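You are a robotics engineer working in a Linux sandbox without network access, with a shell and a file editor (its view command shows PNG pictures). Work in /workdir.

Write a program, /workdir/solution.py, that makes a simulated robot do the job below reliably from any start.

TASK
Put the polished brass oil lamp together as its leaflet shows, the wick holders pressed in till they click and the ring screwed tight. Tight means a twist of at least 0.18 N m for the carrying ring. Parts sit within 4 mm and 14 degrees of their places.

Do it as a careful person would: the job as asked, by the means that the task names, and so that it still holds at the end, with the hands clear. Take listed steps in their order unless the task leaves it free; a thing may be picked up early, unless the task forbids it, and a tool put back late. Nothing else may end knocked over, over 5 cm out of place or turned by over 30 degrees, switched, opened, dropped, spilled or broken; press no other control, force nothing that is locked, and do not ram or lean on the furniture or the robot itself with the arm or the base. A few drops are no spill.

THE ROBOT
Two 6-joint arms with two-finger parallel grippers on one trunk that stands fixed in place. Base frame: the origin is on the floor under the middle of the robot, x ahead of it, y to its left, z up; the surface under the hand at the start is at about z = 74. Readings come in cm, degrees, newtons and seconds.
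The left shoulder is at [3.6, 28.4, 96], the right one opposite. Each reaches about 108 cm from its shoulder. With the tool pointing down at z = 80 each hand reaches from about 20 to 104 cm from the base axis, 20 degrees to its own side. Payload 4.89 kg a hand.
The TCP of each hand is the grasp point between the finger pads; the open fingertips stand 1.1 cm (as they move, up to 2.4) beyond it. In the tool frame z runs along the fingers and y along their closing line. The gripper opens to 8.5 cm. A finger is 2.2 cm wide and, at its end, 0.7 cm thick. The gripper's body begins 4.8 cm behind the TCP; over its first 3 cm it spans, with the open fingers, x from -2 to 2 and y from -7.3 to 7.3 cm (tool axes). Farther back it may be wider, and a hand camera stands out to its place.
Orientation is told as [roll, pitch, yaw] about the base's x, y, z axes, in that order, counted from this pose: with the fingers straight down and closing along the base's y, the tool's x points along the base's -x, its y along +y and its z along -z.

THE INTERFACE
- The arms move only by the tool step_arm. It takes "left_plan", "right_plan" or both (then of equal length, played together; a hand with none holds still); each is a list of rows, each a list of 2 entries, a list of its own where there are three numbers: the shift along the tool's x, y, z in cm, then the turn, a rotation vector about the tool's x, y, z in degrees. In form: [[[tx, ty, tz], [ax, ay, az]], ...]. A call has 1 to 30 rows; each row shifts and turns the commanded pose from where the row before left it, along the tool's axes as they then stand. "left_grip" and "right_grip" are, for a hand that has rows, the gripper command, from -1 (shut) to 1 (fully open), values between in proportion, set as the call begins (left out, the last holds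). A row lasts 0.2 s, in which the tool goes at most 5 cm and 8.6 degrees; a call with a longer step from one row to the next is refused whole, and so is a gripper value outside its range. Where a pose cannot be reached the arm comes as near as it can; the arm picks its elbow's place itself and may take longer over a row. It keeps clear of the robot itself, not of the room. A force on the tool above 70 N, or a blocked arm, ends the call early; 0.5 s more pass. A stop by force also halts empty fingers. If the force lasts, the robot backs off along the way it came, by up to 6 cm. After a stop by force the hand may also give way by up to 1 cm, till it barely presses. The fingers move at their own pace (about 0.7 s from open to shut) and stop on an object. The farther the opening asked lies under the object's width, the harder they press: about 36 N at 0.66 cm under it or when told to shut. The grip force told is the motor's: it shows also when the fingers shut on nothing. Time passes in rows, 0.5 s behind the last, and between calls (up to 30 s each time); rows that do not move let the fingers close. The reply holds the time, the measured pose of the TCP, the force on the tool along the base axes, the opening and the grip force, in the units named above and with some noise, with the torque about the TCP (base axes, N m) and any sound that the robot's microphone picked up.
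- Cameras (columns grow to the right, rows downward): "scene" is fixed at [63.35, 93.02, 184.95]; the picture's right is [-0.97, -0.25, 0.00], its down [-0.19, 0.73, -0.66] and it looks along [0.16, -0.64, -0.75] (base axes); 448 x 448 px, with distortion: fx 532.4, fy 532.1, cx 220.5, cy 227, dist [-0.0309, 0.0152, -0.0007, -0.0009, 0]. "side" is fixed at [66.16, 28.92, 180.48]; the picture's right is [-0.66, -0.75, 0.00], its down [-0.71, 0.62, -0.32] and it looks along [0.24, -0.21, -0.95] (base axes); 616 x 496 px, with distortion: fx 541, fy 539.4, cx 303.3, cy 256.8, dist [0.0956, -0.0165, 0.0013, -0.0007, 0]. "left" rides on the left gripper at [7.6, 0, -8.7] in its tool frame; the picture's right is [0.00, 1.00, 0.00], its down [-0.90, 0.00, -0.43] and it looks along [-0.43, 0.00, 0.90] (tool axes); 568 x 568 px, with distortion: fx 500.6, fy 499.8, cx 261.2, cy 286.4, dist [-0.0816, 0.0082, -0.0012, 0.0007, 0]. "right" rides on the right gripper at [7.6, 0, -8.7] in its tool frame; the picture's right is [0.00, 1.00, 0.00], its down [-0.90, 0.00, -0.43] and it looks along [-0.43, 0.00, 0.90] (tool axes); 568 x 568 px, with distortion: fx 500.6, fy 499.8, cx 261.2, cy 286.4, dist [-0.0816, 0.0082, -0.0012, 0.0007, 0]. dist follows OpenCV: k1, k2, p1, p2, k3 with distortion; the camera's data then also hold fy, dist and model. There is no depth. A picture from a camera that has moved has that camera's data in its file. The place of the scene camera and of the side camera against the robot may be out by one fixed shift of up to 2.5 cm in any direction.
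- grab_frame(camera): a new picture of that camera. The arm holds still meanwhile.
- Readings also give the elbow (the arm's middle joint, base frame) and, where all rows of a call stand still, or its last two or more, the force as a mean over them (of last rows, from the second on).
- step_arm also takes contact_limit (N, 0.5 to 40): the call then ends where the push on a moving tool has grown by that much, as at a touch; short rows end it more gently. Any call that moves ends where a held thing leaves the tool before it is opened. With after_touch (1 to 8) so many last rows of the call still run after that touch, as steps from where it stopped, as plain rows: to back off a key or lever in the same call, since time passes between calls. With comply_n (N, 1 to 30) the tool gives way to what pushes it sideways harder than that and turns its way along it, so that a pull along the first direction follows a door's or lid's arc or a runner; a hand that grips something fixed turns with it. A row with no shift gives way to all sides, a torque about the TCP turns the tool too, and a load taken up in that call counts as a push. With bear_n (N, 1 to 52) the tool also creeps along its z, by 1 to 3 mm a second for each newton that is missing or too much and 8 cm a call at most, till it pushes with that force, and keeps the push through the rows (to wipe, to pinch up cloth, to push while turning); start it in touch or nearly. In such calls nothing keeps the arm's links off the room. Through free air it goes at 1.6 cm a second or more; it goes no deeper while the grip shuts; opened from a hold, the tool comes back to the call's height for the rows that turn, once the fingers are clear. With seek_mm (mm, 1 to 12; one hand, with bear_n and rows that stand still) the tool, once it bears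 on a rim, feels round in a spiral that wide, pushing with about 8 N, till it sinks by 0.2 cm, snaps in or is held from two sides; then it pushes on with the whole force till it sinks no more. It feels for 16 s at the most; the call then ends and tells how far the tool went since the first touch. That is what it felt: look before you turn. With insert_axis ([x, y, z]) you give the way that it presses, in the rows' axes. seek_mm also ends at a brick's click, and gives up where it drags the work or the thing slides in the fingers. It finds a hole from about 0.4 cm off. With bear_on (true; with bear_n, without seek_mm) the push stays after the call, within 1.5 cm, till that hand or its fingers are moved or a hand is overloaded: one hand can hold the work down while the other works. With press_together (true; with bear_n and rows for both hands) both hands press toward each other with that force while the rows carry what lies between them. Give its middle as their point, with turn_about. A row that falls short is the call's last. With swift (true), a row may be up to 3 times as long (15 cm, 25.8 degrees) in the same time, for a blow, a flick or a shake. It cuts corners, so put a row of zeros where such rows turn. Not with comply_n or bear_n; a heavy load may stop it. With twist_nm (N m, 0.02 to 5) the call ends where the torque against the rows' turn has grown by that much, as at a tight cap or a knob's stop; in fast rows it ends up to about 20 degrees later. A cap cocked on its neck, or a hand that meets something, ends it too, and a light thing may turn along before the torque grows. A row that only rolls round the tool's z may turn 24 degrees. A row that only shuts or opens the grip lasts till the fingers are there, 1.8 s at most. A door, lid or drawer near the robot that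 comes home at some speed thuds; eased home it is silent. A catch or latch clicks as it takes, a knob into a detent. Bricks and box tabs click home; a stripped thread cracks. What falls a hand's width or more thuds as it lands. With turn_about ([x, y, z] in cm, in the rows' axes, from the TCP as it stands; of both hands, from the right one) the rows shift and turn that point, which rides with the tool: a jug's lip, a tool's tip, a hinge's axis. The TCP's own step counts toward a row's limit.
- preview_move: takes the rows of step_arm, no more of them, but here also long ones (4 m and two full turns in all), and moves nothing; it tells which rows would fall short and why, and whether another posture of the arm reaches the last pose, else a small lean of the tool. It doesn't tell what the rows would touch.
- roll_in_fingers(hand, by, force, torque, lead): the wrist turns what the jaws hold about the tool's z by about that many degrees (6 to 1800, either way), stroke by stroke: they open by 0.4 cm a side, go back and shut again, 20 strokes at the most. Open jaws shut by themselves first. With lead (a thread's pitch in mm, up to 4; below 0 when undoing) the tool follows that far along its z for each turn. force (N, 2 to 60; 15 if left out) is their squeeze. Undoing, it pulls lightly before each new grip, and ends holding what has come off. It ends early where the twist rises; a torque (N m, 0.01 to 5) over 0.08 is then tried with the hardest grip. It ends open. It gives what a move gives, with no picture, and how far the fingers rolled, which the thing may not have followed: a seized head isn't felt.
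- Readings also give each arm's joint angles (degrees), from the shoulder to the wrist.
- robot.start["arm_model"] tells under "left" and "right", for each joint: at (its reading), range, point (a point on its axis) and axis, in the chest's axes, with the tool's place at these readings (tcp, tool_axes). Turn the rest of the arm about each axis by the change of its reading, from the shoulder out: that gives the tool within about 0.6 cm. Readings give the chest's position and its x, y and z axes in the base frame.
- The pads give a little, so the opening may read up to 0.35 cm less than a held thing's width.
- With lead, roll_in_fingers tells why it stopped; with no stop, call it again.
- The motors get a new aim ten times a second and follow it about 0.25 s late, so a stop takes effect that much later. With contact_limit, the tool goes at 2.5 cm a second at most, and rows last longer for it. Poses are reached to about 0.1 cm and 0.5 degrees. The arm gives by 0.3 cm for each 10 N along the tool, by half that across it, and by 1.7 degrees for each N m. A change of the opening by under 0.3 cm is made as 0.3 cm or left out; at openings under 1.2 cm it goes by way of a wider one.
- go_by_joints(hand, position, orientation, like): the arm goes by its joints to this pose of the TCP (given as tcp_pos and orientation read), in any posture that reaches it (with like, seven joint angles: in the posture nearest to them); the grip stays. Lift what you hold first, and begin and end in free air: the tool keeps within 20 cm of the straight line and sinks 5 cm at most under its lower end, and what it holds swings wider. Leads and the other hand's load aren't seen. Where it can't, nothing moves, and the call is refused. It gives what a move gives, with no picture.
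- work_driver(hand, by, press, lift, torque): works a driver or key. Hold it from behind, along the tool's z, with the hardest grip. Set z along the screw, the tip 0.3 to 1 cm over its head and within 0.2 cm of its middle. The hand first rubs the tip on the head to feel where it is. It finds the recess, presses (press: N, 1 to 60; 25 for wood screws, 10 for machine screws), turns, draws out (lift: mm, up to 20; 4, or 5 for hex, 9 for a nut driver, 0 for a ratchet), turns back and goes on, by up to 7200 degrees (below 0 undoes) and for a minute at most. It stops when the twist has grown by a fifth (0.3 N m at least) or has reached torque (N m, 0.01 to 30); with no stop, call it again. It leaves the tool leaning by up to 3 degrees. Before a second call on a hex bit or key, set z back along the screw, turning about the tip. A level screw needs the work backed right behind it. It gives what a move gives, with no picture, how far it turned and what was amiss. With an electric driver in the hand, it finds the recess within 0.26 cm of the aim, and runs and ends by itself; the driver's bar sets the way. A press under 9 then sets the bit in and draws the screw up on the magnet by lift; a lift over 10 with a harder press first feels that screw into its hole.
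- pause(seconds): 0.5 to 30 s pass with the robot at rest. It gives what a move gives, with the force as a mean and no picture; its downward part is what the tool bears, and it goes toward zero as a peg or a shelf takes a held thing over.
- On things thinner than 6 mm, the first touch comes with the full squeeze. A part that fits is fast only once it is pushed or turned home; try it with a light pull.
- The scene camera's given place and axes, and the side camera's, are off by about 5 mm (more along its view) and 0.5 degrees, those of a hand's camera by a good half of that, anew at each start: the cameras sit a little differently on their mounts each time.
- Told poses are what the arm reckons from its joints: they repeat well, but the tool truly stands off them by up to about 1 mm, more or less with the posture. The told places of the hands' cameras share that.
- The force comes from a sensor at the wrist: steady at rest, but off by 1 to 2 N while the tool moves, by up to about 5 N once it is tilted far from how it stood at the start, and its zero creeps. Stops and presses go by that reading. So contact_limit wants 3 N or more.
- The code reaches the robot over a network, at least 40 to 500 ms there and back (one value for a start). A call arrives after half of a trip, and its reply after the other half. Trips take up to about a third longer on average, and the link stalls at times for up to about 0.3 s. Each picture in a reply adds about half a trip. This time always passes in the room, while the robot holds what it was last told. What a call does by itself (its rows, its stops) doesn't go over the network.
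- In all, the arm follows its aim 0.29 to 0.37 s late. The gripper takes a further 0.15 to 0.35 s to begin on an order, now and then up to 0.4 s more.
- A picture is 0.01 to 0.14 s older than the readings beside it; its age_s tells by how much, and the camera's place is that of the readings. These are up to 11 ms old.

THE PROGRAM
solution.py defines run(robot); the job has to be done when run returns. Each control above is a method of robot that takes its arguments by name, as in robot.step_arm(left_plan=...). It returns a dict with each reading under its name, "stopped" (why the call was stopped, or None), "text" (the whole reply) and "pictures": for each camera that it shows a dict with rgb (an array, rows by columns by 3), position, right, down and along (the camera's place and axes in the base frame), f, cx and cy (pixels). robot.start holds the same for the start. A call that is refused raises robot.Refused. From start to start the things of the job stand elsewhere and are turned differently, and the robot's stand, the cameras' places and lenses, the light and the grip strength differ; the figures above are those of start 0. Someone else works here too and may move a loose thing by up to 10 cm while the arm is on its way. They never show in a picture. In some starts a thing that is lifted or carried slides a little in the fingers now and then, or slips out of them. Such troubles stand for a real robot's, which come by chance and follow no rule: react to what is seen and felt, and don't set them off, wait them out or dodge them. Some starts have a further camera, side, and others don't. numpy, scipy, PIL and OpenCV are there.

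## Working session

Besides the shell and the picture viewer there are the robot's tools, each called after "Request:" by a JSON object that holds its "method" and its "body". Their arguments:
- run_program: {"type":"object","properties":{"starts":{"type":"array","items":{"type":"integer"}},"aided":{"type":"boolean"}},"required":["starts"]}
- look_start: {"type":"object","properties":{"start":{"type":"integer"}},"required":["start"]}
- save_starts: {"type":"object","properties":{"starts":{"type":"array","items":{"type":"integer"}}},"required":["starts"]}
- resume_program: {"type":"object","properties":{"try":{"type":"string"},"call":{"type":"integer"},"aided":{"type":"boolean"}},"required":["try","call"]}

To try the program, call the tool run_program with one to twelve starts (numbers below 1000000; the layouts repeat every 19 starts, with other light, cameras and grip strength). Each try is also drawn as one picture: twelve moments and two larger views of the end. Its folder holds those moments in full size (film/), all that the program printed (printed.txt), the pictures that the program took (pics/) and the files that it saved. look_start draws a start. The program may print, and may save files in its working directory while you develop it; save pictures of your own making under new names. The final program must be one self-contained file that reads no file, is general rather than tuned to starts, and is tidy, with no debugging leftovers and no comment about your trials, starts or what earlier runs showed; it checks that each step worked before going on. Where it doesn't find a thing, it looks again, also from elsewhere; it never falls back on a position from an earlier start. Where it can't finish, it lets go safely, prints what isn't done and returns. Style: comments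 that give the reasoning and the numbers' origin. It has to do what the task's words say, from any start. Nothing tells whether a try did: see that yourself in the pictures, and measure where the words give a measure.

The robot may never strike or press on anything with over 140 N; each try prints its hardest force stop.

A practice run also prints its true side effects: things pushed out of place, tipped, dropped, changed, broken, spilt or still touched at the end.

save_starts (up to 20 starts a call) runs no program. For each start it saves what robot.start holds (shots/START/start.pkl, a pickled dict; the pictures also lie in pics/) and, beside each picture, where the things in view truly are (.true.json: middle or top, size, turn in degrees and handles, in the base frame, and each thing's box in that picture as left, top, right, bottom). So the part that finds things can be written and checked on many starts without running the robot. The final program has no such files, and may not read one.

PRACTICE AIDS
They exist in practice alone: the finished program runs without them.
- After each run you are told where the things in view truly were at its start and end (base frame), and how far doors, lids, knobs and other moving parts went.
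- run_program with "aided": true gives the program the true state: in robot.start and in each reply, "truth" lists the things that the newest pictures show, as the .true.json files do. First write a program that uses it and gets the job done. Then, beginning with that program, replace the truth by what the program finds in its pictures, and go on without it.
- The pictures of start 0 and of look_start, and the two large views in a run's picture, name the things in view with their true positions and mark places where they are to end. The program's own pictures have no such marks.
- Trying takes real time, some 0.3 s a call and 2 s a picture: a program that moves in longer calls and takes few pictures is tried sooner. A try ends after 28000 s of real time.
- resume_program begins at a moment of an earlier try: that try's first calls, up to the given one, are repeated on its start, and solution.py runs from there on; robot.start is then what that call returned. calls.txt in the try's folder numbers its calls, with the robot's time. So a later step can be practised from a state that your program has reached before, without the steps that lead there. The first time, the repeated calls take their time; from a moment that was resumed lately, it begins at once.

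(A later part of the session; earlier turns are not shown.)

View /workdir/runs/046_start258/film.png

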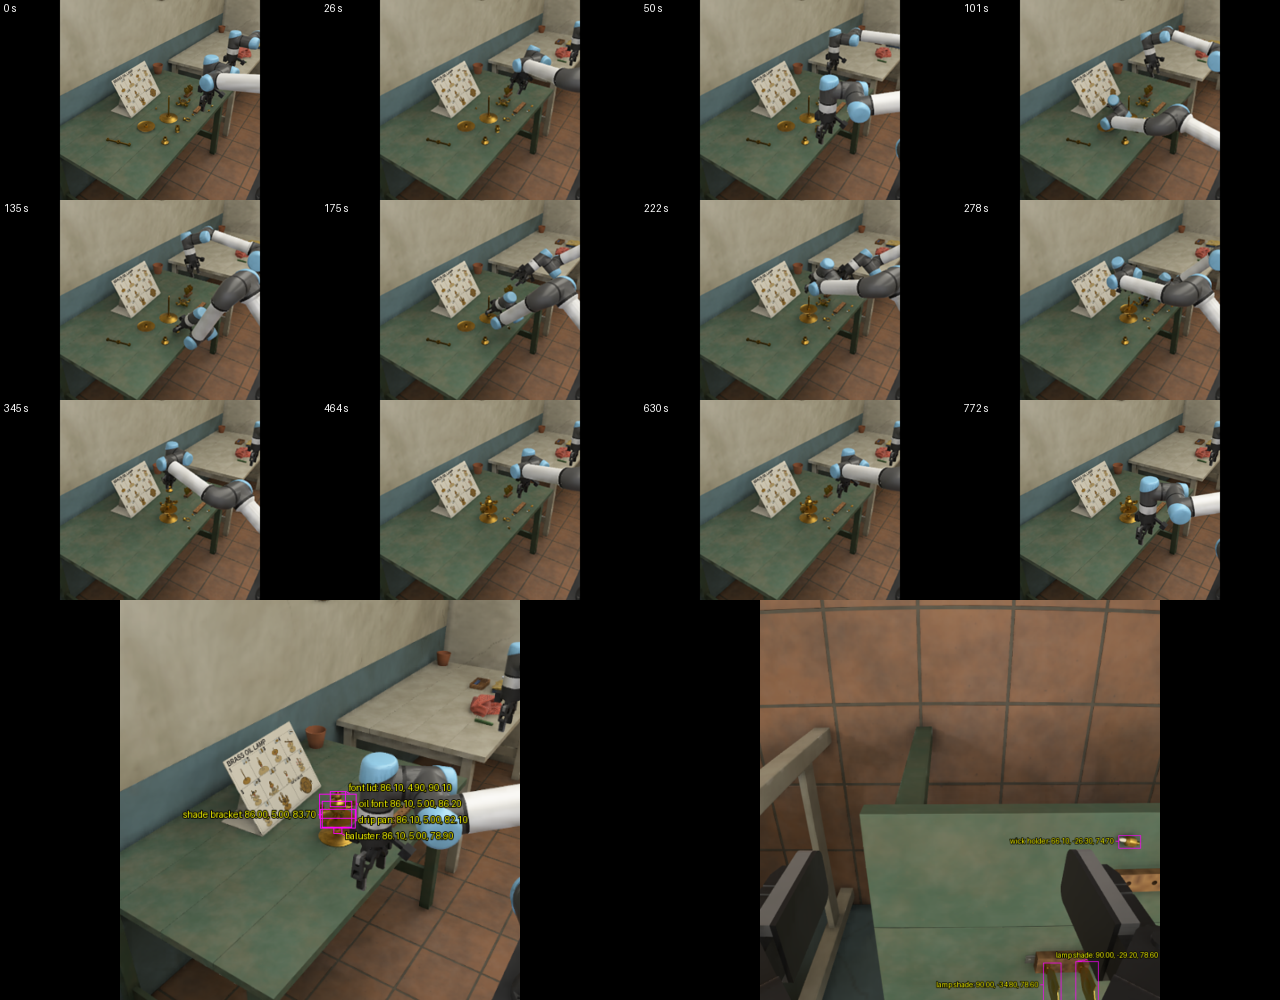

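```bash
cd /workdir/dev; cat m4_robot.py; cat m2_parts.py; ls ../runs/046_start258 ../runs/046_start247
```

```text
# ------------------------------------------------------------------ the arm and the gripper

DOWN = np.diag([-1.0, 1.0, -1.0])        # tool axes with the fingers straight down
FULL_OPEN = 8.5
# Hand camera in the tool's axes; it looks 25.7 degrees across the fingers.
CAMERA = pose((7.6, 0, -8.7), turn(Y, -25.7) @ turn(Z, 90))
# Link lengths as robot.start['arm_model'] gives them; the arms are mirror images.
UPPER_ARM, FOREARM, WRIST_ASIDE, WRIST_LINK, TOOL_LENGTH = 42.5, 39.2, 13.4, 10.0, 24.2
SHOULDER = vec(6, 42, 96)
SIDE = {'left': 1, 'right': -1}
# Joint ranges, drawn in from the stops, the straight elbow and the folded wrist.
JOINT_LOW, JOINT_HIGH = vec(-100, -60, 9, -30, 26, -170), vec(100, 105, 150, 255, 154, 170)


def tool_axes(heading, lean, bank=0):
    """Fingers pointing down, then leant toward the heading. Lean above 0 puts the camera underneath;
    bank is the slope of the closing line."""
    return turn(Z, heading) @ turn(X, bank) @ turn(Y, -lean) @ DOWN


def wrist_axes(hand):
    return np.array([[-1, 0, 0], [0, 0, -SIDE[hand]], [0, -SIDE[hand], 0]], float)


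def joints_for(hand, T):
    """The six joint angles for a tool pose (elbow up, wrist as at the start), or None."""
    side = SIDE[hand]
    wrist = T[:3, 3] - TOOL_LENGTH * T[:3, 2] - SHOULDER * (1, side, 1)
    out = np.hypot(wrist[0], wrist[1])
    if out < 2 * WRIST_ASIDE:
        return None
    swing = heading_of(wrist) + side * np.degrees(np.arcsin(WRIST_ASIDE / out))
    plane = turn(Z, swing)
    wrist, z = wrist @ plane, T[:3, 2] @ plane
    tip = np.degrees(np.arccos(np.clip(-side * z[1], -1, 1)))
    pitch = np.arctan2(-z[0], -z[2])
    ahead, up = wrist[0] - WRIST_LINK * np.cos(pitch), wrist[2] + WRIST_LINK * np.sin(pitch)
    cosine = (ahead ** 2 + up ** 2 - UPPER_ARM ** 2 - FOREARM ** 2) / (2 * UPPER_ARM * FOREARM)
    if abs(cosine) > 1:
        return None
    elbow = np.arccos(cosine)
    lift = np.arctan2(ahead, up) - np.arctan2(FOREARM * np.sin(elbow), UPPER_ARM + FOREARM * np.cos(elbow))
    roll = (plane @ turn(Y, np.degrees(pitch)) @ turn(X, side * tip)).T @ T[:3, :3] @ wrist_axes(hand).T
    q = vec(-side * swing, *np.degrees([lift, elbow, lift + elbow - pitch]), tip,
            np.degrees(np.arctan2(roll[0, 2], roll[0, 0])))
    return q if np.all((q >= JOINT_LOW) & (q <= JOINT_HIGH)) else None


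def arm_pose(hand, q):
    """The tool pose for these joint angles, and the arm as balls (x, y, z, radius)."""
    side = SIDE[hand]
    plane = turn(Z, -side * q[0])
    inward = -side * plane[:, 1]
    upper = plane @ turn(Y, q[1]) @ Z * UPPER_ARM
    elbow = SHOULDER * (1, side, 1) + upper + 0.7 * inward
    first = elbow + plane @ turn(Y, q[1] + q[2]) @ Z * FOREARM
    second = first + (WRIST_ASIDE - 0.7) * inward
    link = plane @ turn(Y, q[1] + q[2] - q[3])
    third = second + WRIST_LINK * link[:, 0]
    R = link @ turn(X, side * q[4]) @ turn(Y, q[5]) @ wrist_axes(hand)
    tubes = ((elbow, first, 9, 5.5), (first - inward, second, 4, 4.6),
             (second - 3 * link[:, 0], third, 4, 4.6), (third - 3 * R[:, 2], third + 8 * R[:, 2], 4, 4.4),
             (elbow + WRIST_ASIDE * inward, elbow + WRIST_ASIDE * inward - upper / 2, 4, 7.5))
    balls = np.vstack([np.c_[np.linspace(a, b, n), np.full(n, r)] for a, b, n, r in tubes])
    return pose(third + TOOL_LENGTH * R[:, 2], R), balls


def shell(hand, q, margin):
    """Points this far outside an arm and its gripper, to keep the other arm off it."""
    T, balls = arm_pose(hand, q)
    gripper = vec((0, 0, -12, 6), (8, 0, -10, 2.5), (0, 4, -5, 4), (0, -4, -5, 4), (0, 0, 0.5, 4))
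    balls = np.vstack([balls, np.c_[apply(T, gripper[:, :3]), gripper[:, 3]]])
    rays = unit(np.random.default_rng(0).normal(size=(120, 3)))
    return (balls[:, None, :3] + rays * (balls[:, None, 3:] + margin)).reshape(-1, 3)


def fingertip(opening):
    """How far the fingertips stand beyond the TCP: they swing on links 5.75 cm long."""
    return np.sqrt(5.75 ** 2 - (3.7 - (FULL_OPEN - opening) / 2) ** 2) - 3.3


def gripper_boxes(opening):
    """The gripper as boxes (pose, half sizes, rounding) in the tool's axes; the pads come first."""
    inner, tip = opening / 2, fingertip(opening)

    def link(a, b, half_x, r):
        a, b = vec(0, *a), vec(0, *b)
        return pose((a + b) / 2, np.c_[X, np.cross(unit(b - a), X), unit(b - a)]), (half_x - r, 0, norm(b - a) / 2), r

    one_side = [
        (pose((0, inner + 0.37, tip - 1.87)), (1.1, 0.37, 1.87), 0),
        (pose((0, inner + 0.95, tip - 2.3)), (0.75, 0.25, 1.9), 0),
        link((inner + 0.8, tip - 4.2), (inner + 2.5, tip - 4.4), 1.7, 0.65),
        link((inner + 2.5, tip - 4.4), (6.0, -6.4 - 0.26 * opening), 1.5, 0.7),
        link((inner + 0.8, tip - 4.2), (1.3, -7.7), 1.95, 0.6)]
    mirror = np.diag([1.0, -1, 1, 1])
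    return [part for T, half, r in one_side for part in ((T, half, r), (mirror @ T @ mirror, half, r))] + [
        (pose((0, 0, -7.3)), (1.5, 3.3, 2.0), 0.5),                       # palm
        (pose((0, 0, -13.0)), (0.9, 0.9, 0.9), 2.9),                      # housing
        (pose((-4.7, 0, -10.1)), (1.2, 1.6, 2.2), 0),                     # plug on its back
        (pose((8.2, 0, -9.9), turn(Y, -25.7)), (1.3, 1.3, 1.3), 0),       # camera
        (pose((5.3, 0, -11.4), turn(Y, -25.7)), (2.2, 0.5, 0.5), 0)]      # its stalk


@functools.lru_cache(None)
def gripper_mesh(opening, fingers_only):
    """The gripper as something that hides things; its own camera has only the fingers in view."""
    return Mesh(*[placed(box(h[0] + r, h[1] + r, -h[2] - r, h[2] + r, material=BLACK), T)
                  for T, h, r in gripper_boxes(opening)[:10 if fingers_only else None]])


TOUCHING = -0.15        # with this much spare room the fingers all but touch something


class Room:
    """The table top and the points of all that stands on it: tells how much room a pose leaves."""

    # Least gaps: fingers to things and to the table, gripper's body, arm, carried part.
    FINGER_GAP, TABLE_GAP, BODY_GAP, ARM_GAP, LOAD_GAP = 0.2, 0.03, 0.55, 1.5, 0.7

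    def __init__(self, table, points):
        self.table, self.points, self.tree = table, points, cKDTree(points)
        self.shapes, self.known = {}, {}

    def spare(self, hand, T, opening, load=None):
        """Room (cm, 2 at most) beyond the least gaps; below 0 the pose won't do.
        Without a hand, the arm and its reach are left out."""
        key = (hand, opening, np.round(T[:3] + 1e-4, 2).tobytes())
            spare = self.arm_spare(hand, T) if hand else 2.0
            self.known[key] = spare if spare < -1 else min(spare, self.gripper_spare(T, opening))
        spare = self.known[key]
        if load is not None:
            points = apply(T, load)
            nearest = self.tree.query(points, distance_upper_bound=3.0)[0].min()
            spare = min(spare, min(nearest, points[:, 2].min() - self.table) - self.LOAD_GAP)
        return spare

    def arm_spare(self, hand, T):
        q = joints_for(hand, T)
        if q is None:
            return -9.0
        balls = arm_pose(hand, q)[1]
        arm = np.minimum(self.tree.query(balls[:, :3], distance_upper_bound=10)[0], balls[:, 2] - self.table)
        # Camera, plug and knuckles have to stay off the arm's own forearm and first wrist joint. The knuckles
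        # count as wide open, for the robot doesn't keep clear of itself when only the fingers move.
        corners = apply(T, [(8.2, 0, -9.9), (-4.9, 0, -11.3), (0, 6.2, -8.8), (0, -6.2, -8.8)])
        own = norm(balls[:11, None, :3] - corners) - balls[:11, 3:]
        spare = min((arm - balls[:, 3]).min() - self.ARM_GAP, own.min() - 4.0, 2.0)
        return max(spare, spare / 2)           # these gaps are wide, so a shortfall counts half

    def gripper_spare(self, T, opening):
        if opening not in self.shapes:
            self.shapes[opening] = [np.array(column, float) for column in zip(*gripper_boxes(opening))]
        frames, half, rounding = self.shapes[opening]
        frames = T @ frames
        low = frames[:, 2, 3] - (np.abs(frames[:, 2, :3]) * half).sum(1) - rounding - self.table
        if low[:4].min() < self.TABLE_GAP:
            return low[:4].min() - self.TABLE_GAP
        spare = min(low[4:].min() - self.BODY_GAP, 2.0)
        reach = norm(half) + rounding + 2.5
        for n, near in enumerate(self.tree.query_ball_point(frames[:, :3, 3], reach, return_sorted=False)):
            if near and spare > -0.2:
                outside = np.abs((self.points[near] - frames[n, :3, 3]) @ frames[n, :3, :3]) - half[n]
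                gap = norm(np.maximum(outside, 0)).min() - rounding[n]
                spare = min(spare, gap - (self.FINGER_GAP if n < 4 else self.BODY_GAP))
        return spare

    def column(self, hand, T, rise, opening):
        """Least spare room on the straight way up from T."""
        spare = 2.0
        for height in np.linspace(0, rise, int(np.ceil(rise / 2.0)) + 1):
            spare = min(spare, self.spare(hand, shifted(T, height * Z), opening))
            if spare < 0:
                break
        return spare


# ------------------------------------------------------------------ the parts
# Sizes were measured from close pictures. Each part's own z runs up its axis as it sits on
# the lamp, from its underside.

class Grip:
    """Where the pads meet a part: the point, the width there, the closing lines (None: any line
    across the axis) and the level (own z) that the pads must stay above. In a rough grip the
    part may turn, so it only serves for carries that don't tilt it."""

    def __init__(self, point, width, lines=None, floor=0.1, cost=0.0, rough=False):
        self.point, self.width, self.lines, self.floor = vec(*point), width, lines, floor
        self.cost, self.rough = cost, rough


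def slanted(*angles, about=Y):
    """Closing lines at these angles to a part's own x, which is level while it rests."""
    return [turn(about, sign * angle) @ X for angle in angles for sign in (1, -1)]


class Kind:
    """A sort of thing. spin is the turn about its axis that changes nothing (0: any turn);
    leans are the tilts of that axis at which it can rest on the table."""

    def __init__(self, name, pieces, spin, grips=(), leans=(0,)):
        self.name, self.pieces, self.mesh, self.spin, self.grips = name, pieces, Mesh(*pieces), spin, grips
        self.rests = [self.resting(lean) for lean in leans]

    def resting(self, lean, spin=0):
        """Its pose with its middle over the origin and its lowest point at z = 0."""
        R = turn(X, lean) @ turn(Z, spin)
        middle = R @ self.mesh.middle
        return pose((-middle[0], -middle[1], -(self.mesh.corners @ R[2]).min()), R)


def lug(x, y):
    """The steel plate and screw by which block and rack are fixed to the table."""
    return [box(0.9, 0.9, 0, 0.2, x, y, NOTHING), box(0.35, 0.35, 0.2, 0.45, x, y, NOTHING)]


ROD_TIP = 19.0                       # top of the rod over the table
SOCKET, SOCKET_TOP = 4.0, 3.4        # the font's sockets lie at (+-4, +-4), their mouths this high
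PEG = 0.8                            # length of a wick holder's peg
WICK_SHOULDER = 2.2                  # level of its shoulder, on which the wick stands
THREAD = 0.55                        # the ring's thread takes this far over its seat
SLOT, SLOT_TOP = 7.6, 1.4            # the bracket's slots lie this far out, their mouths this high
TAB = 1.35                           # length of a shade's tab, up to its collar
BLOCK_HOLES, BLOCK_TOP = (-6, -2, 2, 6), 1.5
RACK_SLOTS, RACK_TOP = (-2.8, 2.8), 1.65

FOOT = Kind('lamp foot', [
    lathe([(6.68, 0), (6.68, 0.33), (4.5, 1.38), (1.6, 2.3), (1.47, 2.31), (1.47, 2.65)], n=56),
    loft([rectangle(0.38, 0.38, 2), rectangle(0.38, 0.38, 17.2), rectangle(0.22, 0.22, 18.0)], BRASS),
    lathe([(0.25, 17.8), (0.25, ROD_TIP - 0.1), (0.2, ROD_TIP - 0.04)], n=12)], 90)
BALUSTER = Kind('baluster', [
    lathe([(1.47, 0), (1.47, 0.43), (1.0, 0.85), (1.53, 1.5), (1.72, 2.15), (1.45, 3.06), (1.03, 4.0),
           (1.39, 4.2), (1.39, 4.6)]),
    patch(circle(0.62, 4.61), HOLE), patch(circle(0.62, -0.01)[::-1], HOLE)],
    0, [Grip((0, 0, 2.15), 3.45)], (0, 83, 97))
PAN = Kind('drip pan', [
    lathe([(5.26, 0), (6.15, 0.58), (6.15, 0.86), (5.0, 0.3)], n=56),
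    lathe([(1.15, 0), (1.15, 1.8)]), patch(circle(0.62, 1.81), HOLE)],
    0, [Grip((0, 0, 1.45), 2.3, floor=0.55)])
BRACKET = Kind('shade bracket', [
    lathe([(1.2, 0), (1.2, 1.4)]), box(7.2, 0.28, 0.04, 0.96), patch(rectangle(0.45, 0.45, 1.41), HOLE),
    *[piece for x in (-SLOT, SLOT) for piece in (
        box(0.64, 0.94, 0, SLOT_TOP - 0.03, x), patch(rectangle(0.26, 0.55, SLOT_TOP - 0.02, x), HOLE))]],
    180, [Grip((0, 0, 0.95), 2.4, [Y], floor=0.15),
          Grip((0, 0, 0.95), 2.4, slanted(60, about=Z), floor=0.15, cost=1.5, rough=True),
          Grip((0, 0, 1.1), 2.4, slanted(45, 32, about=Z), floor=0.7, cost=2.5, rough=True)])
FONT = Kind('oil font', [
    lathe([(1.85, 0), (2.3, 0.8), (2.81, 1.58), (2.88, 2.4), (2.51, 3.6)], n=32),
    patch(circle(2.19, 3.61, n=32), OIL), patch(circle(0.9, 3.62), BRASS), patch(rectangle(0.44, 0.44, 3.63), HOLE),
    *[placed(piece, pose(R=turn(Z, angle))) for angle in (45, 135, 225, 315) for piece in (
        lathe([(0.58, 2.0), (0.86, 2.47), (0.86, 3.28), (0.97, SOCKET_TOP)], SOCKET * 2 ** 0.5),
        patch(circle(0.34, SOCKET_TOP + 0.01, SOCKET * 2 ** 0.5, n=16), HOLE),
        bar((2.4, 0, 1.55), (4.8, 0, 1.37), 0.48), bar((4.7, 0, 1.32), (5.55, 0, 1.7), 0.46))]],
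    90, [Grip((0, 0, 2.1), 5.8, [X, Y], floor=0.5)], (0, 180))
LID = Kind('font lid', [
    lathe([(2.42, 0), (2.42, 0.7), (0.93, 1.78), (1.33, 2.39), (1.41, 3.03), (1.0, 3.8), (1.08, 3.91),
           (1.08, 4.2)], n=32),
    patch(circle(0.62, 4.21), HOLE), patch(circle(0.62, -0.01)[::-1], HOLE)],
    0, [Grip((0, 0, 2.85), 2.8, floor=1.5)], (0, 114))
RING = Kind('carrying ring', [
    lathe([(1.28, 0), (1.28, 0.97), (0.75, 1.07), (0.65, 1.5)]), hoop(1.7, 0.33, 3.33)],
    180, [Grip((0, 0, 3.33), 4.0, [X], floor=0.3), Grip((0, 0, 0.55), 2.55, [X], floor=-2, cost=1.5),
          Grip((0, 0, 3.33), 4.0, slanted(20, 35), floor=-2, cost=1.5, rough=True)], (104, 0))
WICK = Kind('wick holder', [
    lathe([(0.2, 0), (0.29, 0.1), (0.29, PEG)], n=16), lathe([(0.73, PEG + 0.02), (0.73, 1.88), (0.36, 2.2)]),
    lathe([(0.25, 2.2), (0.25, 2.78), (0.11, 3.1)], material=COTTON, n=12)],
    0, [Grip((0, 0, 1.55), 1.5, floor=PEG + 0.24), Grip((0, 0, 1.3), 1.5, floor=-2, cost=0.3),
        Grip((0, 0, 1.35), 1.8, slanted(20), floor=-2, cost=1.5, rough=True),
        Grip((0, 0, 1.45), 2.4, slanted(40), floor=-2, cost=2.5, rough=True),
        Grip((0, 0, 1.55), 3.1, [Z] + slanted(75), floor=-2, cost=3.5, rough=True)], (90,))
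SHIELD = ((0.84, 2.18), (2.46, 4.03), (2.49, 7.28), (1.36, 7.09))       # half of a shade's outline
SHADE = Kind('lamp shade', [
    *[loft([[(x, y, z) for x, z in outline[::-1]] for y in (-0.1, 0.1)], BRASS) for outline in (
        [*SHIELD, *[(-x, z) for x, z in SHIELD[::-1]]], [(1.36, 7.09), (0, 8.67), (-1.36, 7.09)])],
    box(0.74, 0.36, TAB, 2.29), box(0.48, 0.18, 0, TAB)],
    180, [Grip((0, 0, 7.2), 0.2, [Y], floor=5.0), Grip((0, 0, 5.2), 4.96, [X], floor=3.0, cost=1.0)], (90,))
BLOCK = Kind('wooden block', [
    box(8, 1.6, 0, BLOCK_TOP, material=WOOD), *[patch(circle(0.38, BLOCK_TOP + 0.01, x), HOLE) for x in BLOCK_HOLES],
    *[piece for x in (-8.85, 8.85) for piece in lug(x, 0)]], 180)
RACK = Kind('shade rack', [
    box(1.8, 4.5, 0, RACK_TOP, material=WOOD), *[piece for y in (-5.35, 5.35) for piece in lug(0, y)]], 180)
IN_RACK = [pose((0, y, 0.3)) for y in RACK_SLOTS]
FULL_RACK = Kind('rack with the shades', RACK.pieces + [placed(p, T) for T in IN_RACK for p in SHADE.pieces], 180)

STACK = (BALUSTER, PAN, BRACKET, FONT, LID, RING)           # the leaflet's order, steps 2 to 7
SEAT = dict(zip(STACK, 2.6 + np.cumsum([0, 4.6, 1.8, 1.4, 3.6, 4.2])))     # collar plus the parts' heights


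../runs/046_start247:
calls.txt
film
film.png
log.txt
looks.pkl
pics
printed.txt
solution.py
state_115.pkl
state_140.pkl
state_164.pkl
state_38.pkl
state_75.pkl
state_94.pkl

../runs/046_start258:
calls.txt
film
film.png
log.txt
looks.pkl
pics
printed.txt
solution.py
state_102.pkl
state_123.pkl
state_146.pkl
state_181.pkl
state_38.pkl
state_83.pkl
```

```bash
cd /workdir/dev; cat m8_bench.py; cat dbg.py | head -120; cat lib.py; cat t_goal.py
```

```text
# ------------------------------------------------------------------ the bench: knowing and moving

EVERYTHING = [FOOT, *STACK, WICK, WICK, WICK, WICK, SHADE, SHADE, BLOCK, RACK]
OTHER = {'left': 'right', 'right': 'left'}
PARK = {hand: pose((48, 52 * SIDE[hand], 106), DOWN) for hand in HANDS}      # off the table's near corners
ROD_TURNS = range(45, 135, 5)        # of the square rod's four like turns, those that let the shades go on unturned
CLEARING = {hand: pose((60, 20 * SIDE[hand], 104), DOWN) for hand in HANDS}  # where the wrist can turn freely


def aimed(point, heading, dip, away):
    """The tool pose whose camera looks at the point along this heading, dipping by so much, from so far."""
    R = tool_axes(heading, 90 - dip - 25.7)
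    return pose(point - R @ apply(CAMERA, away * Z), R)


def on_rod(foot, kind):
    return Place(foot, pose((0, 0, SEAT[kind])), 0 if kind is RING else kind.spin, ROD_TIP - SEAT[kind], kind is RING)


def sockets(font):
    return [Place(font, pose((x, y, SOCKET_TOP - PEG)), 0, PEG) for x in (-SOCKET, SOCKET) for y in (-SOCKET, SOCKET)]


class Bench:
    """What is known of the table, and the moves and looks that keep it up to date."""

    def __init__(self, robot):
        self.arms = Arms(robot)
        self.mounts = {hand: Mount() for hand in HANDS}
        self.table = 74.0                      # as the task tells it; the survey refines it
        self.things, self.lamp, self.leaflet = [], [], np.zeros((0, 3))
        self.last_seen = vec(78, 0, self.table)        # where a search begins

    def all(self, kind):
        return [thing for thing in self.things if thing.kind is kind]

    def loose(self):
        return [t for t in self.things if t.kind.grips and not t.hand and t not in self.lamp]

    def middle(self):
        """The x of the strip of table that lies well in from its near edge and well within reach."""
        return self.lamp[0].T[0, 3] - 3

    def missing(self):
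        """The kinds that are not accounted for. At first the shades are sought in their rack."""
        kinds = list(EVERYTHING)
        for thing in self.things:
            kinds.remove(thing.kind)
        return [FULL_RACK if kind is RACK else kind for kind in kinds if kind is not SHADE or RACK not in kinds]

    def free_places(self, kind, hosts):
        """The places for this kind on these things that no part takes up."""
        places = []
        for host in hosts:
            if host.kind is FOOT and kind in STACK[len(self.lamp) - 1:len(self.lamp)]:
                places += [on_rod(host, kind)]
            elif host.kind is FONT and kind is WICK:
                places += sockets(host)
            elif host.kind is BRACKET and kind is SHADE:
                places += [Place(host, pose((x, 0, SLOT_TOP - TAB), turn(Z, 90)), 180, TAB) for x in (-SLOT, SLOT)]
            elif host.kind is RACK and kind is SHADE:
                places += [Place(host, local, 180, TAB) for local in IN_RACK]
        return [p for p in places if all(t.hand or norm(t.T[:3, 3] - p.pose()[:3, 3]) > 1 for t in self.all(kind))]

    def adopt(self, things):
        for thing in things:
            self.things.append(thing)
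            if thing.kind is FOOT:
                thing.T = pose(thing.T[:3, 3], turn(Z, 90 + wrap(heading_of(thing.T[:3, 0]), 90)))
                self.lamp = [thing]
            elif thing.kind is FULL_RACK:
                thing.kind = RACK
                self.things += [Thing(SHADE, place.pose(), place) for place in self.free_places(SHADE, [thing])]

    def lose(self, thing):
        middle = apply(self.arms.tool(thing.hand), thing.middle) if thing.hand else thing.middle
        self.last_seen = vec(*middle[:2], self.table)
        self.things.remove(thing)
        thing.hand = None

    def held(self, hand):
        return next((thing for thing in self.things if thing.hand == hand), None)

    def room(self, without=(), more=()):
        return Room(self.table, np.vstack([np.zeros((1, 3)), self.leaflet, *more] + [
            apply(t.T, t.kind.mesh.skin) for t in self.things if not t.hand and t not in without]))

    def look(self, hand):
        return self.arms.picture(hand, self.mounts[hand])

    def travel(self, hand, goal, room, opening=None):
        """Takes a hand to a pose if there is a free way, and tells whether there was. The fingers keep still
        on the way, for things may pass between them: they get their new opening before it or after it."""
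        arms, load = self.arms, self.held(hand)
        points = apply(load.T, load.kind.mesh.skin[::3]) if load else None
        width = round(arms.opening(hand), 1)
        # A hand that touches something leaves upward, the way that it came.
        for _ in range(2):
            if room.spare(None, arms.tool(hand), width, points) < TOUCHING:
                arms.follow(hand, [shifted(arms.tool(hand), 1.5 * Z)], step=0.5, contact_limit=8)
        change = opening is not None and abs(opening - width) > 0.2
        first = change and all(room.spare(None, arms.tool(hand), between) > 0.3
                               for between in np.linspace(width, opening, 4).round(1))
        way = find_way(room, hand, arms.tool(hand), arms.joints(hand), goal, opening if first else width, points)
        if not way:
            return False
        if first:
            arms.grip(hand, opening)
        try:
            arms.go(hand, way)
        except Short:
            return False
        if change and not first:
            arms.grip(hand, opening)
        return True

    def room_for(self, hand, margin=3.0):
        """The room with the other arm in it."""
        return self.room(more=[shell(OTHER[hand], self.arms.joints(OTHER[hand]), margin)])

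    def park(self, hand):
        there = norm((self.arms.tool(hand) - PARK[hand])[:3, 3]) < 2
        return there or self.travel(hand, PARK[hand], self.room_for(hand))

    def move(self, hand, goal, opening=None, down=0.0):
        """Takes a hand to a pose by a free way. The other arm makes room if it is in the way of
        that pose or of the one so far down from it."""
        other = OTHER[hand]
        around = Room(0, shell(other, self.arms.joints(other), 3.0))
        if min(around.spare(hand, T, FULL_OPEN) for T in (goal, shifted(goal, -down * Z))) > 1:
            if self.travel(hand, goal, self.room_for(hand), opening):
                return
        if not (self.park(other) or (self.park(hand) and self.park(other))):
            raise Trouble(f'the {other} hand is in the way')
        room = self.room_for(hand)
        if not (self.travel(hand, goal, room, opening)
                or (self.travel(hand, CLEARING[hand], room) and self.travel(hand, goal, room, opening))):
            raise Trouble(f'no free way for the {hand} hand')

    def look_from(self, hand, poses, room):
        """A picture from the first of these poses that an empty hand can get to, or None."""
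        for T in poses:
            if room.spare(hand, T, FULL_OPEN) > 1.5:
                if np.array_equal(T, self.arms.tool(hand)) or self.travel(hand, T, room, FULL_OPEN):
                    return self.look(hand)
        return None

    def watch(self, point, worker, down):
        """A picture of the point from the idle hand, across the line of sight of the worker's own
        camera, which tells depth poorly. None if that hand finds no place."""
        arms, hand, tool = self.arms, OTHER[worker], self.arms.tool(worker)
        postures = [arms.joints(worker), joints_for(worker, shifted(tool, -down * Z))]
        room = self.room(more=[shell(worker, q, 4.0) for q in postures if q is not None])
        lamp = np.vstack([apply(t.T, t.kind.mesh.skin) for t in self.lamp])
        brass = cKDTree(lamp)
        solid = cKDTree(np.vstack([lamp, apply(tool, gripper_mesh(round(arms.opening(worker), 1), False).skin[::3])]))
        steps = np.arange(2.5, 15, 0.7)[:, None]
        own = heading_of(point - apply(tool, CAMERA[:3, 3]))
        now = arms.tool(hand)

        def cost(T):
            camera = T @ CAMERA
            local, sight = apply(inverse(camera), point), unit(point - camera[:3, 3])
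            # Nothing should hide the point, and brass shows no outline against brass.
            hidden, backed = (tree.query(point + way * steps * sight, distance_upper_bound=1)[0].min() < 0.7
                              for tree, way in ((solid, -1), (brass, 1)))
            return (abs(abs(wrap(heading_of(sight) - own, 180)) - 70) / 40 + norm(local) / 40 - sight[2] + 2 * hidden
                    + 0.8 * backed + strain(hand, T) + max(angle_between(local, Z) - 14, 0) - 0.4 * (T is now))

        options = [now] + [aimed(point, heading, dip, away) for heading in range(-150, 151, 15)
                           for dip in (15, 25, 40) for away in (30, 38, 46)]
        ranked = sorted(((cost(T), T) for T in options), key=lambda pair: pair[0])
        return self.look_from(hand, [T for value, T in ranked[:60] if value < 6], room)

    def glance(self, point, heading, dip=62):
        """A picture of the point from about this direction, by whichever empty hand can take it, or None."""
        arms = self.arms
        for hand in sorted((h for h in HANDS if not self.held(h)), key=lambda h: norm(arms.tool(h)[:3, 3] - point)):
            poses = [aimed(point, heading + aside, dip - flatter, away) for flatter in (0, 12) for away in (38, 46)
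                     for aside in (0, 25, -25)]
            poses = [T for T in poses if strain(hand, T) < 1]
            view = self.look_from(hand, poses, self.room_for(hand, 4.0))
            if poses and not view and self.park(OTHER[hand]):
                view = self.look_from(hand, poses, self.room_for(hand, 4.0))
            if view:
                return view
        return None

    def agreement(self, views):
        """The share of the lamp's outline that lies on edges in these pictures, and that of its worst part."""
        shares, counts = np.array([support(views, part, self.things) for part in self.lamp]).T
        return (shares @ counts + 20) / (counts.sum() + 40), shares[counts >= 60].min(initial=1)

    def find_lamp(self, views, far=False):
        """The foot is loose. If these pictures don't show the lamp where it was, seeks it close by or,
        in pictures from afar, up to 11 cm around. Tells whether it was found elsewhere."""
        overall, worst = self.agreement(views)
        if worst > 0.55:
            return False
        parts = {t: t.T for t in self.lamp + [t for t in self.things if t.place and t.place.host in self.lamp]}
        # Without the bracket the lamp is all but round, and its turn can't be told.
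        swing = 15 * any(part.kind is BRACKET for part in parts)
        for widely in (False, True) if far else (False,):
            if widely:
                clues = [Clue(view, [t for t in self.things if t not in parts]) for view in views]
                move = hunt(clues, self.lamp, self.lamp[0].middle, (11, 11, 0), (0, 0, 4 * swing))[0]
                for part in parts:
                    part.T = move @ part.T
            else:
                sweep(views, self.things, sliding(list(parts), 1.0, swing))
            fit(views, self.things, [sliding(list(parts), 0.3, 5)], (8, 5, 3, 2))
            print('  find_lamp', widely, round(overall, 2), round(worst, 2), np.round(self.agreement(views), 2), (self.lamp[0].T - parts[self.lamp[0]])[:3, 3], rotvec(self.lamp[0].T[:3, :3] @ parts[self.lamp[0]][:3, :3].T))
            if self.agreement(views)[0] > max(overall + 0.08, 0.65):
                return True
            for part, T in parts.items():
                part.T = T
        return False

    def seek_lamp(self):
        """Finds the lamp anew, in pictures from afar and from several sides."""
        views = []
        for heading in (0, 60, -60, 30, -30):
            views += filter(None, [self.glance(self.lamp[0].middle, heading, 50)])
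            if len(views) > 2 and (self.find_lamp(views, far=True) or self.agreement(views)[0] > 0.6):
                if all(part.kind is not BRACKET for part in self.lamp):
                    find_turn(views, self.lamp[0], self.things, ROD_TURNS)
                return
        raise Lost('the lamp is not seen where it stood')

    def is_seated(self, thing, view):
        """Whether the picture shows the part in its place, within 0.35 cm."""
        host = thing.place.host
        others = [t for t in self.things if t is not thing]
        # The camera takes the blame for what the host seems to be off.
        fixed = Play(self.lamp if host in self.lamp else [host], np.eye(4), 0, 0)
        fit([view], others + [thing], [wobble(view, 0.15), fixed], (6, 3))
        if thing.kind is RING:
            thing.T = thing.place.pose()
            find_turn([view], thing, others, range(0, 180, 4))
        copy = Thing(thing.kind, thing.T)
        play = Play([copy], thing.T, (0.04, 0.04, 0.2), (1.5, 1.5, 3 * bool(thing.kind.spin)))
        fit([view], others, [play], (6, 3, 2))
        share, count = support([view], copy, others)
        print('  seated', thing.kind.name, (copy.T - thing.T)[:3, 3], round(share, 2), count)
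        return share > 0.55 and count >= 20 and norm((copy.T - thing.T)[:3, 3]) < 0.35

    def recognise(self, views):
        """Takes note of the missing things that the last of these pictures shows. A part that slipped may
        have dropped into its place on the lamp, back into the rack, onto the table or onto something."""
        for kind in dict.fromkeys(self.missing()):
            for place in self.free_places(kind, self.lamp + self.all(RACK)):
                thing = Thing(kind, place.pose(), place)
                if kind in self.missing() and self.is_seated(thing, views[-1]):
                    self.things.append(thing)
        # It takes a second picture to tell whether a part lies flat on the table.
        for thing in detect(views[-1:], self.things, self.missing(), self.table):
            fit(views, self.things, [sliding([thing], 0.3, 3)], (4, 2))
            shares = [share for share, count in (support([view], thing, self.things) for view in views) if count >= 20]
            print('  detected', thing.kind.name, thing.middle, np.round(shares, 2))
            if len(shares) > 1 and min(shares) > 0.68:
                self.adopt([thing])
        for kind in dict.fromkeys(self.missing()) if len(views) > 1 else ():
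            thing = kind.grips and detect_anyhow(views, self.things, kind, self.table, self.leaflet)
            if thing:
                print('  anyhow', kind.name, thing.middle, angle_between(thing.T[:3, 2], Z))
                # On its thread or short of its click, a part stands a little high in its place.
                for place in self.free_places(kind, self.lamp) if thing.T[2, 2] > 0.97 else ():
                    if norm(thing.T[:3, 3] - place.pose()[:3, 3]) < (0.9 if place.screwed else 0.4):
                        thing.place = place
                self.things.append(thing)

    def forget_moved(self, view):
        """A part that falls can knock others aside. Gives up those that this picture doesn't show
        where they were, and gives their kinds."""
        moved = []
        for thing in self.loose():
            share, count = support([view], thing, self.things)
            if share < 0.3 and count >= 25 and not thing.place:
                print('  forgot', thing.kind.name, thing.middle, round(share, 2), count)
                self.things.remove(thing)
                moved.append(thing.kind)
        return moved

    def clear_looks(self, point):
        """Three looks at a point, from flat to steep, each from the side on which least stands in the way."""
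        tree = self.room().tree

        def gap(look):
            sight = [apply(aimed(*look, away), CAMERA[:3, 3]) for away in range(3, 15)]
            return min(tree.query(sight)[0].min(), 2.5) - abs(look[1]) / 200

        return [max(((point, heading, dip) for heading in range(-90, 91, 15)), key=gap) for dip in (40, 58, 76)]

    def search(self, kinds):
        """Looks for what is missing until these kinds are found: from all sides where a part was
        last seen, then all over the table."""
        spots = [vec(x, y, self.table) for x in (70, 95) for y in range(-44, 67, 22)]
        spots.sort(key=lambda spot: norm(spot - self.last_seen))
        looks = [(self.last_seen, heading, dip) for heading, dip in ((0, 62), (70, 62), (-70, 62), (-30, 40), (30, 40))]
        looks += [(spot, heading, 62) for spot in spots for heading in (-35, 35)]
        views, glimpses = [], []
        while looks and set(kinds) & set(self.missing()):
            view = self.glance(*looks.pop(0))
            if not view:
                continue
            views, kinds = views[-2:] + [view], kinds + self.forget_moved(view)
            self.recognise(views)
            # Brass that the next two pictures don't explain may lie in a nook, and gets looks of its own.
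            for middle in Clue(view, self.things).patches(150):
                spot = view.on_level(middle, self.table + 2)[0]
                drawn = (norm(self.leaflet[:, None] - np.linspace(spot, view.T[:3, 3], 30)) < 2).any()
                if not drawn and len(glimpses) < 5 and all(norm(spot - other) > 5 for other in glimpses):
                    print('  glimpse', spot, [look[1:] for look in self.clear_looks(spot)])
                    glimpses.append(spot)
                    looks[2:2] = self.clear_looks(spot)

    def notice(self, view):
        """Takes note of parts that were moved into this view. Tells whether there were any."""
        found = detect([view], self.things, [t.kind for t in self.loose()] + self.missing(), self.table)
        for new in found:
            stale = [t for t in self.loose() if t.kind is new.kind and looks_warm(view, t, self.things)[0] < 0.8]
            if stale and new.kind not in self.missing():
                self.things.remove(min(stale, key=lambda t: norm(t.middle - new.middle)))
            if new.kind in self.missing():
                self.adopt([new])
        return bool(found)

    def survey(self):
        """Finds everything, and the errors of both cameras' mounts, from pictures taken high over the table."""
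        views = []
        high = Room(self.table + 20, np.zeros((1, 3)))        # nothing that is unknown yet stands higher

        def visit(hand, T):
            while joints_for(hand, T) is None:
                T = shifted(T, -X)
            return self.travel(hand, T, high, FULL_OPEN)

        for hand, ys in (('left', (12, 33, 54)), ('right', (2, -17, -36))):
            if not visit(OTHER[hand], PARK[OTHER[hand]]):
                raise Lost(f'the {OTHER[hand]} hand is in the way')
            stops = [pose((x, y, self.table + 30), DOWN) for x, row in ((58, ys), (80, ys[::-1])) for y in row]
            # Views from three sides tell a shifted mount from shifted things.
            for heading, dip in ((-70, 39), (60, 39), (0, 84)):
                T = aimed(vec(78, 18 * SIDE[hand], self.table + 1), heading, dip, 38)
                stops.append(shifted(T, max(self.table + 27 - T[2, 3], 0) * Z))
            own = [self.look(hand) for T in stops if visit(hand, T)]
            if not own:
                raise Lost(f'the {hand} hand can not get over the table')
            balance(own)
            views += own
        wanted = self.missing()
        large = detect(views, [], [kind for kind in wanted if kind.mesh.radius > 4], self.table)
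        plays = [Play([mount], np.eye(4), 0.3, 0.3) for mount in self.mounts.values()]
        plays += [wobble(view) for view in views] + [sliding([thing], 1, 10) for thing in large]
        fit(views, large, plays, (14, 9, 5, 3))
        for foot in [thing for thing in large if thing.kind is FOOT]:
            find_turn(views, foot, large, ROD_TURNS)
        small = detect(views, large, [kind for kind in wanted if kind.mesh.radius <= 4], self.table)
        level = Play(large + small, np.eye(4), (0, 0, 0.1), 0)
        fit(views, large + small, plays + [sliding([thing], 1, 10) for thing in small] + [level], (4, 2, 2))
        self.table += level.frame[2, 3]
        self.leaflet = find_leaflet(views, self.table)
        self.adopt(large + small)
        self.search(self.missing())
        if not self.lamp:
            raise Lost('the lamp foot is nowhere to be seen')


import pickle, os, time as _t, builtins
np.set_printoptions(precision=2,suppress=True,linewidth=220,legacy='1.25')
class DBG:
    n=0; looks=[]
    @staticmethod
    def desc(T):
        h=heading_of(T[:3,1])-90; z=turn(Z,-h)@T[:3,2]
        return f'h{wrap(h):.0f} l{np.degrees(np.arctan2(z[0],-z[2])):.0f}'
    @staticmethod
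    def state(b):
        pl=lambda p:p and p.host in b.things and (b.things.index(p.host),p.local,p.spin,p.depth,p.screwed)
        return dict(things=[(t.kind.name,t.T,t.hand,pl(t.place)) for t in b.things],lamp=[b.things.index(t) for t in b.lamp if t in b.things],mounts={h:m.T for h,m in b.mounts.items()},gains={h:m.gains for h,m in b.mounts.items()},table=b.table,call=DBG.n)
    @staticmethod
    def save(name):
        pickle.dump(dict(DBG.state(DBG.b),leaflet=DBG.b.leaflet),open(f'state_{DBG.n}.pkl','wb')); print(f'  == state {name} at call {DBG.n}')
    @staticmethod
    def load(b,st):
        KN={k.name:k for k in (FOOT,*STACK,WICK,SHADE,BLOCK,RACK)}
        b.things=[]
        for name,T,hand,extra in st['things']:
            T=np.array(T); t=Thing(KN[name],pose(T[:3,3],turn(rotvec(T[:3,:3])))); t.hand=hand; b.things.append(t)
        for t,(name,T,hand,p) in zip(b.things,st['things']):
            if p: t.place=Place(b.things[p[0]],*p[1:])
        b.lamp=[b.things[i] for i in st['lamp']]; b.table=st['table']; b.leaflet=np.array(st.get('leaflet',np.zeros((0,3)))); DBG.n=st['call']
        for t in b.lamp:
            if t.kind is RING: t.T[:3,3]=t.place.pose()[:3,3]
        for h in HANDS: b.mounts[h].T=np.array(st['mounts'][h]); b.mounts[h].gains=st.get('gains',{}).get(h,1.0)
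    @staticmethod
    def attach(b):
        DBG.b=b; DBG.n=0; call=b.arms.call; look=b.look; log=open('log.txt','w'); lk=open('looks.pkl','wb')
        def call2(control,**a):
            try: r=call(control,**a)
            except Trouble as e: builtins.print('REFUSED',e,file=log,flush=True); raise
            DBG.n+=1
            if control!='grab_frame':
                h='left' if 'left_plan' in a or a.get('hand')=='left' else 'right'
                extra=[l for l in r['text'].splitlines() if not l.startswith(('left_','right_','time','chest','stopped','left joints','right joints'))]
                st=(r['stopped'] or '').replace('the force on the tool changed by as much as was asked; the commanded pose now lies on the row\'s line, as far along as the tool got','TOUCH')
                builtins.print(DBG.n,r['time'],h[0].upper(),len(a.get(h+'_plan',[])),{k.replace(h+'_',''):(round(v,2) if isinstance(v,float) else v) for k,v in a.items() if not k.endswith('plan')} or '',r[h+'_tcp_pos'],DBG.desc(b.arms.tool(h)),'F',r.get(h+'_mean force',r[h+'_force']),r[h+'_moment'],r[h+'_opening'],st[:200],extra or '',file=log,flush=True)
            else:
                out=[]; tools={h:b.arms.tool(h) for h in HANDS}; DBG.truth=r.get('truth')
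                tr=r.get('truth') or []
                for q in (tr['things'] if isinstance(tr,dict) else tr) if b.things else []:
                    mine=[(apply(t.at(tools),t.kind.mesh.middle)-q['centre'],t) for t in b.things if t.kind.name==q['name']]
                    if mine:
                        d,t=min(mine,key=lambda m:norm(m[0])); dt=angle_between(t.at(tools)[:3,2],Z)-q['tilt']
                        if t.hand or norm(d)>.35 or abs(dt)>5: out.append(f"{'HELD' if t.hand else 'OFF'} {q['name']} {d} tilt {dt:+.0f}"+('' if norm(d)<.35 else f" true {q['centre']} t{q['tilt']} y{q['yaw']}"))
                    elif 'leaflet' not in q['name']: out.append(f"UNKNOWN {q['name']} {q['centre']} t{q['tilt']} y{q['yaw']}")
                new=[o for o in out if o not in DBG.looks]; DBG.looks+=new
                builtins.print(DBG.n,'picture',a['camera'],*new,file=log,flush=True)
            return r
        def look2(hand):
            v=look(hand)
            pickle.dump(dict(DBG.state(b),hand=hand,tools=v.tools,openings={h:b.arms.opening(h) for h in HANDS},truth=DBG.truth),lk); lk.flush()
            return v
        b.arms.call=call2; b.look=look2
        def p2(*a,**k):
            if not str(a[0]).startswith('  '): builtins.print(DBG.n,*a)
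            builtins.print('#',*a,file=log,flush=True)
        globals()['print']=p2


import pickle,glob,sys,json,time as _time
for f in sorted(glob.glob('/workdir/dev/m[0-9]_*.py')): exec(compile(open(f).read(),f,'exec'))
np.set_printoptions(precision=2,suppress=True,linewidth=200)
def mkview(p,hand,mount=None,opening=8.5,tools=None,openings=None):
    u, _, vt = np.linalg.svd(np.c_[p['right'], p['down'], p['along']])
    if tools is None:
        tools={h:pose((0,0,300)) for h in HANDS}; tools[hand]=pose(p['position'],u@vt)@inverse(CAMERA)
    v=View(p,hand,mount or Mount(),tools,openings or {h:opening for h in HANDS}); v.rgb=p['rgb']; return v
def draw(v,things,sc=3,pad=15,which=None,crop=True):
    im=cv2.resize(v.rgb[:,:,::-1].astype(np.uint8),None,fx=sc,fy=sc,interpolation=cv2.INTER_CUBIC); al=[]
    for t in (which or things):
        st=v.stage(t,things)
        if not st: continue
        own,*_=st.outline(0,2.5 if sc>1.5 else 4)
        if not len(own): continue
        uv=(v.project(apply(st.bodies[0][1],own))+.5)*sc-.5; al.append(uv)
        for p in uv: cv2.circle(im,(int(p[0]*4),int(p[1]*4)),4 if sc>1.5 else 2,(255,0,255),-1,shift=2)
    if crop and al:
        al=np.vstack(al); lo=np.maximum(al.min(0)-pad,0).astype(int); hi=(al.max(0)+pad).astype(int); im=im[lo[1]:hi[1],lo[0]:hi[0]]
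    return np.ascontiguousarray(im[::-1,::-1])
def sheet(ims,out,W=1800):
    rows=[[]]
    for i in ims:
        if sum(j.shape[1] for j in rows[-1])+i.shape[1]>W: rows.append([])
        rows[-1].append(i)
    rows=[np.hstack([cv2.copyMakeBorder(i,0,max(j.shape[0] for j in r)-i.shape[0],0,0,0) for i in r]) for r in rows if r]
    W=max(r.shape[1] for r in rows)
    cv2.imwrite(f'/workdir/tmp/{out}.png',np.vstack([cv2.copyMakeBorder(r,0,0,0,W-r.shape[1],0) for r in rows]))
def pics(run):
    """pictures of a run as (number, camera, picture dict)"""
    out=[]
    for f in sorted(glob.glob(f'/workdir/runs/{run}/pics/*.png'),key=lambda f:int(f.split('/')[-1].split('_')[0])):
        n,cam=f.split('/')[-1][:-4].split('_')
        if cam in HANDS:
            p=json.load(open(f[:-4]+'.json')); p['rgb']=cv2.imread(f)[:,:,::-1]; out.append((int(n),cam,p))
    return out
def truth0(start):
    th={}
    for f in glob.glob(f'/workdir/shots/{start%19}/pics/*.true.json'):
        for t in json.load(open(f))['things']: th[(t['name'],tuple(t['centre']))]=t
    return list(th.values())
def looks(run):
    f=open(f'/workdir/runs/{run}/looks.pkl','rb'); L=[]
    while True:
        try: L.append(pickle.load(f))
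        except EOFError: return L
KN={k.name:k for k in (FOOT,*STACK,WICK,SHADE,BLOCK,RACK)}
class FakeRobot:
    start={}
def bench(st,run=None):
    b=Job(FakeRobot()); b.things=[]
    for name,T,hand,extra in st['things']:
        T=np.array(T); t=Thing(KN[name],pose(T[:3,3],turn(rotvec(T[:3,:3])))); t.hand=hand; b.things.append(t)
    for t,(name,T,hand,p) in zip(b.things,st['things']):
        if p: t.place=Place(b.things[p[0]],*p[1:])
    b.lamp=[b.things[i] for i in st['lamp']]; b.table=st['table']
    for h in HANDS: b.mounts[h].T=np.array(st['mounts'][h]); b.mounts[h].gains=st.get('gains',{}).get(h,1.0)
    if run: b.leaflet=pickle.load(open(sorted(glob.glob(f'/workdir/runs/{run}/state_*.pkl'))[0],'rb'))['leaflet']
    return b
def view_of(run,l,b):
    h=l['hand']; k=[x['call'] for x in looks(run)].index(l['call'])
    fs=sorted([f for f in glob.glob(f'/workdir/runs/{run}/pics/*.png') if f.endswith(('left.png','right.png'))],key=lambda f:int(f.split('/')[-1].split('_')[0]))
    f=fs[len(fs)-len(looks(run))+k]
    p=json.load(open(f[:-4]+'.json')); p['rgb']=cv2.imread(f)[:,:,::-1]
    return mkview(p,h,b.mounts[h],tools=l['tools'],openings=l['openings'])
from lib import *
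import time,sys
run=sys.argv[1]
st=pickle.load(open(f'/workdir/runs/{run}/state_{sys.argv[2]}.pkl','rb')); b=bench(st,run)
room=b.room([t for t in b.loose() if t.kind is WICK])
T=pose((72,0,b.table))@WICK.rests[0]
for place in b.free_places(WICK,b.lamp):
    out=[]
    for cost,grip,tools in grasps(WICK,T,b.table):
        held=inverse(tools[0])@T
        if not place.suits(grip,T,held): continue
        for hand in HANDS:
            for a in range(0,360,15):
                tool=place.pose(a)@inverse(held)
                if strain(hand,tool)==np.inf: continue
                s0=room.spare(hand,tool,grip.width)
                if s0<-0.3: continue
                s=min(s0,*[room.spare(hand,shifted(tool,z*Z),grip.width+.7) for z in (0,1.15,2.3)])
                h=heading_of(tool[:3,1])-90; z=turn(Z,-h)@tool[:3,2]
                out.append((round(s,2),round(room.spare(None,tool,grip.width),2),hand,int(wrap(h)),int(np.degrees(np.arctan2(z[0],-z[2]))),round(cost,1),round(strain(hand,tool),1)))
    out.sort(reverse=True); print(place.pose()[:3,3],sum(o[0]>=0 for o in out))
    for o in out[:6]: print('   ',*o)
```

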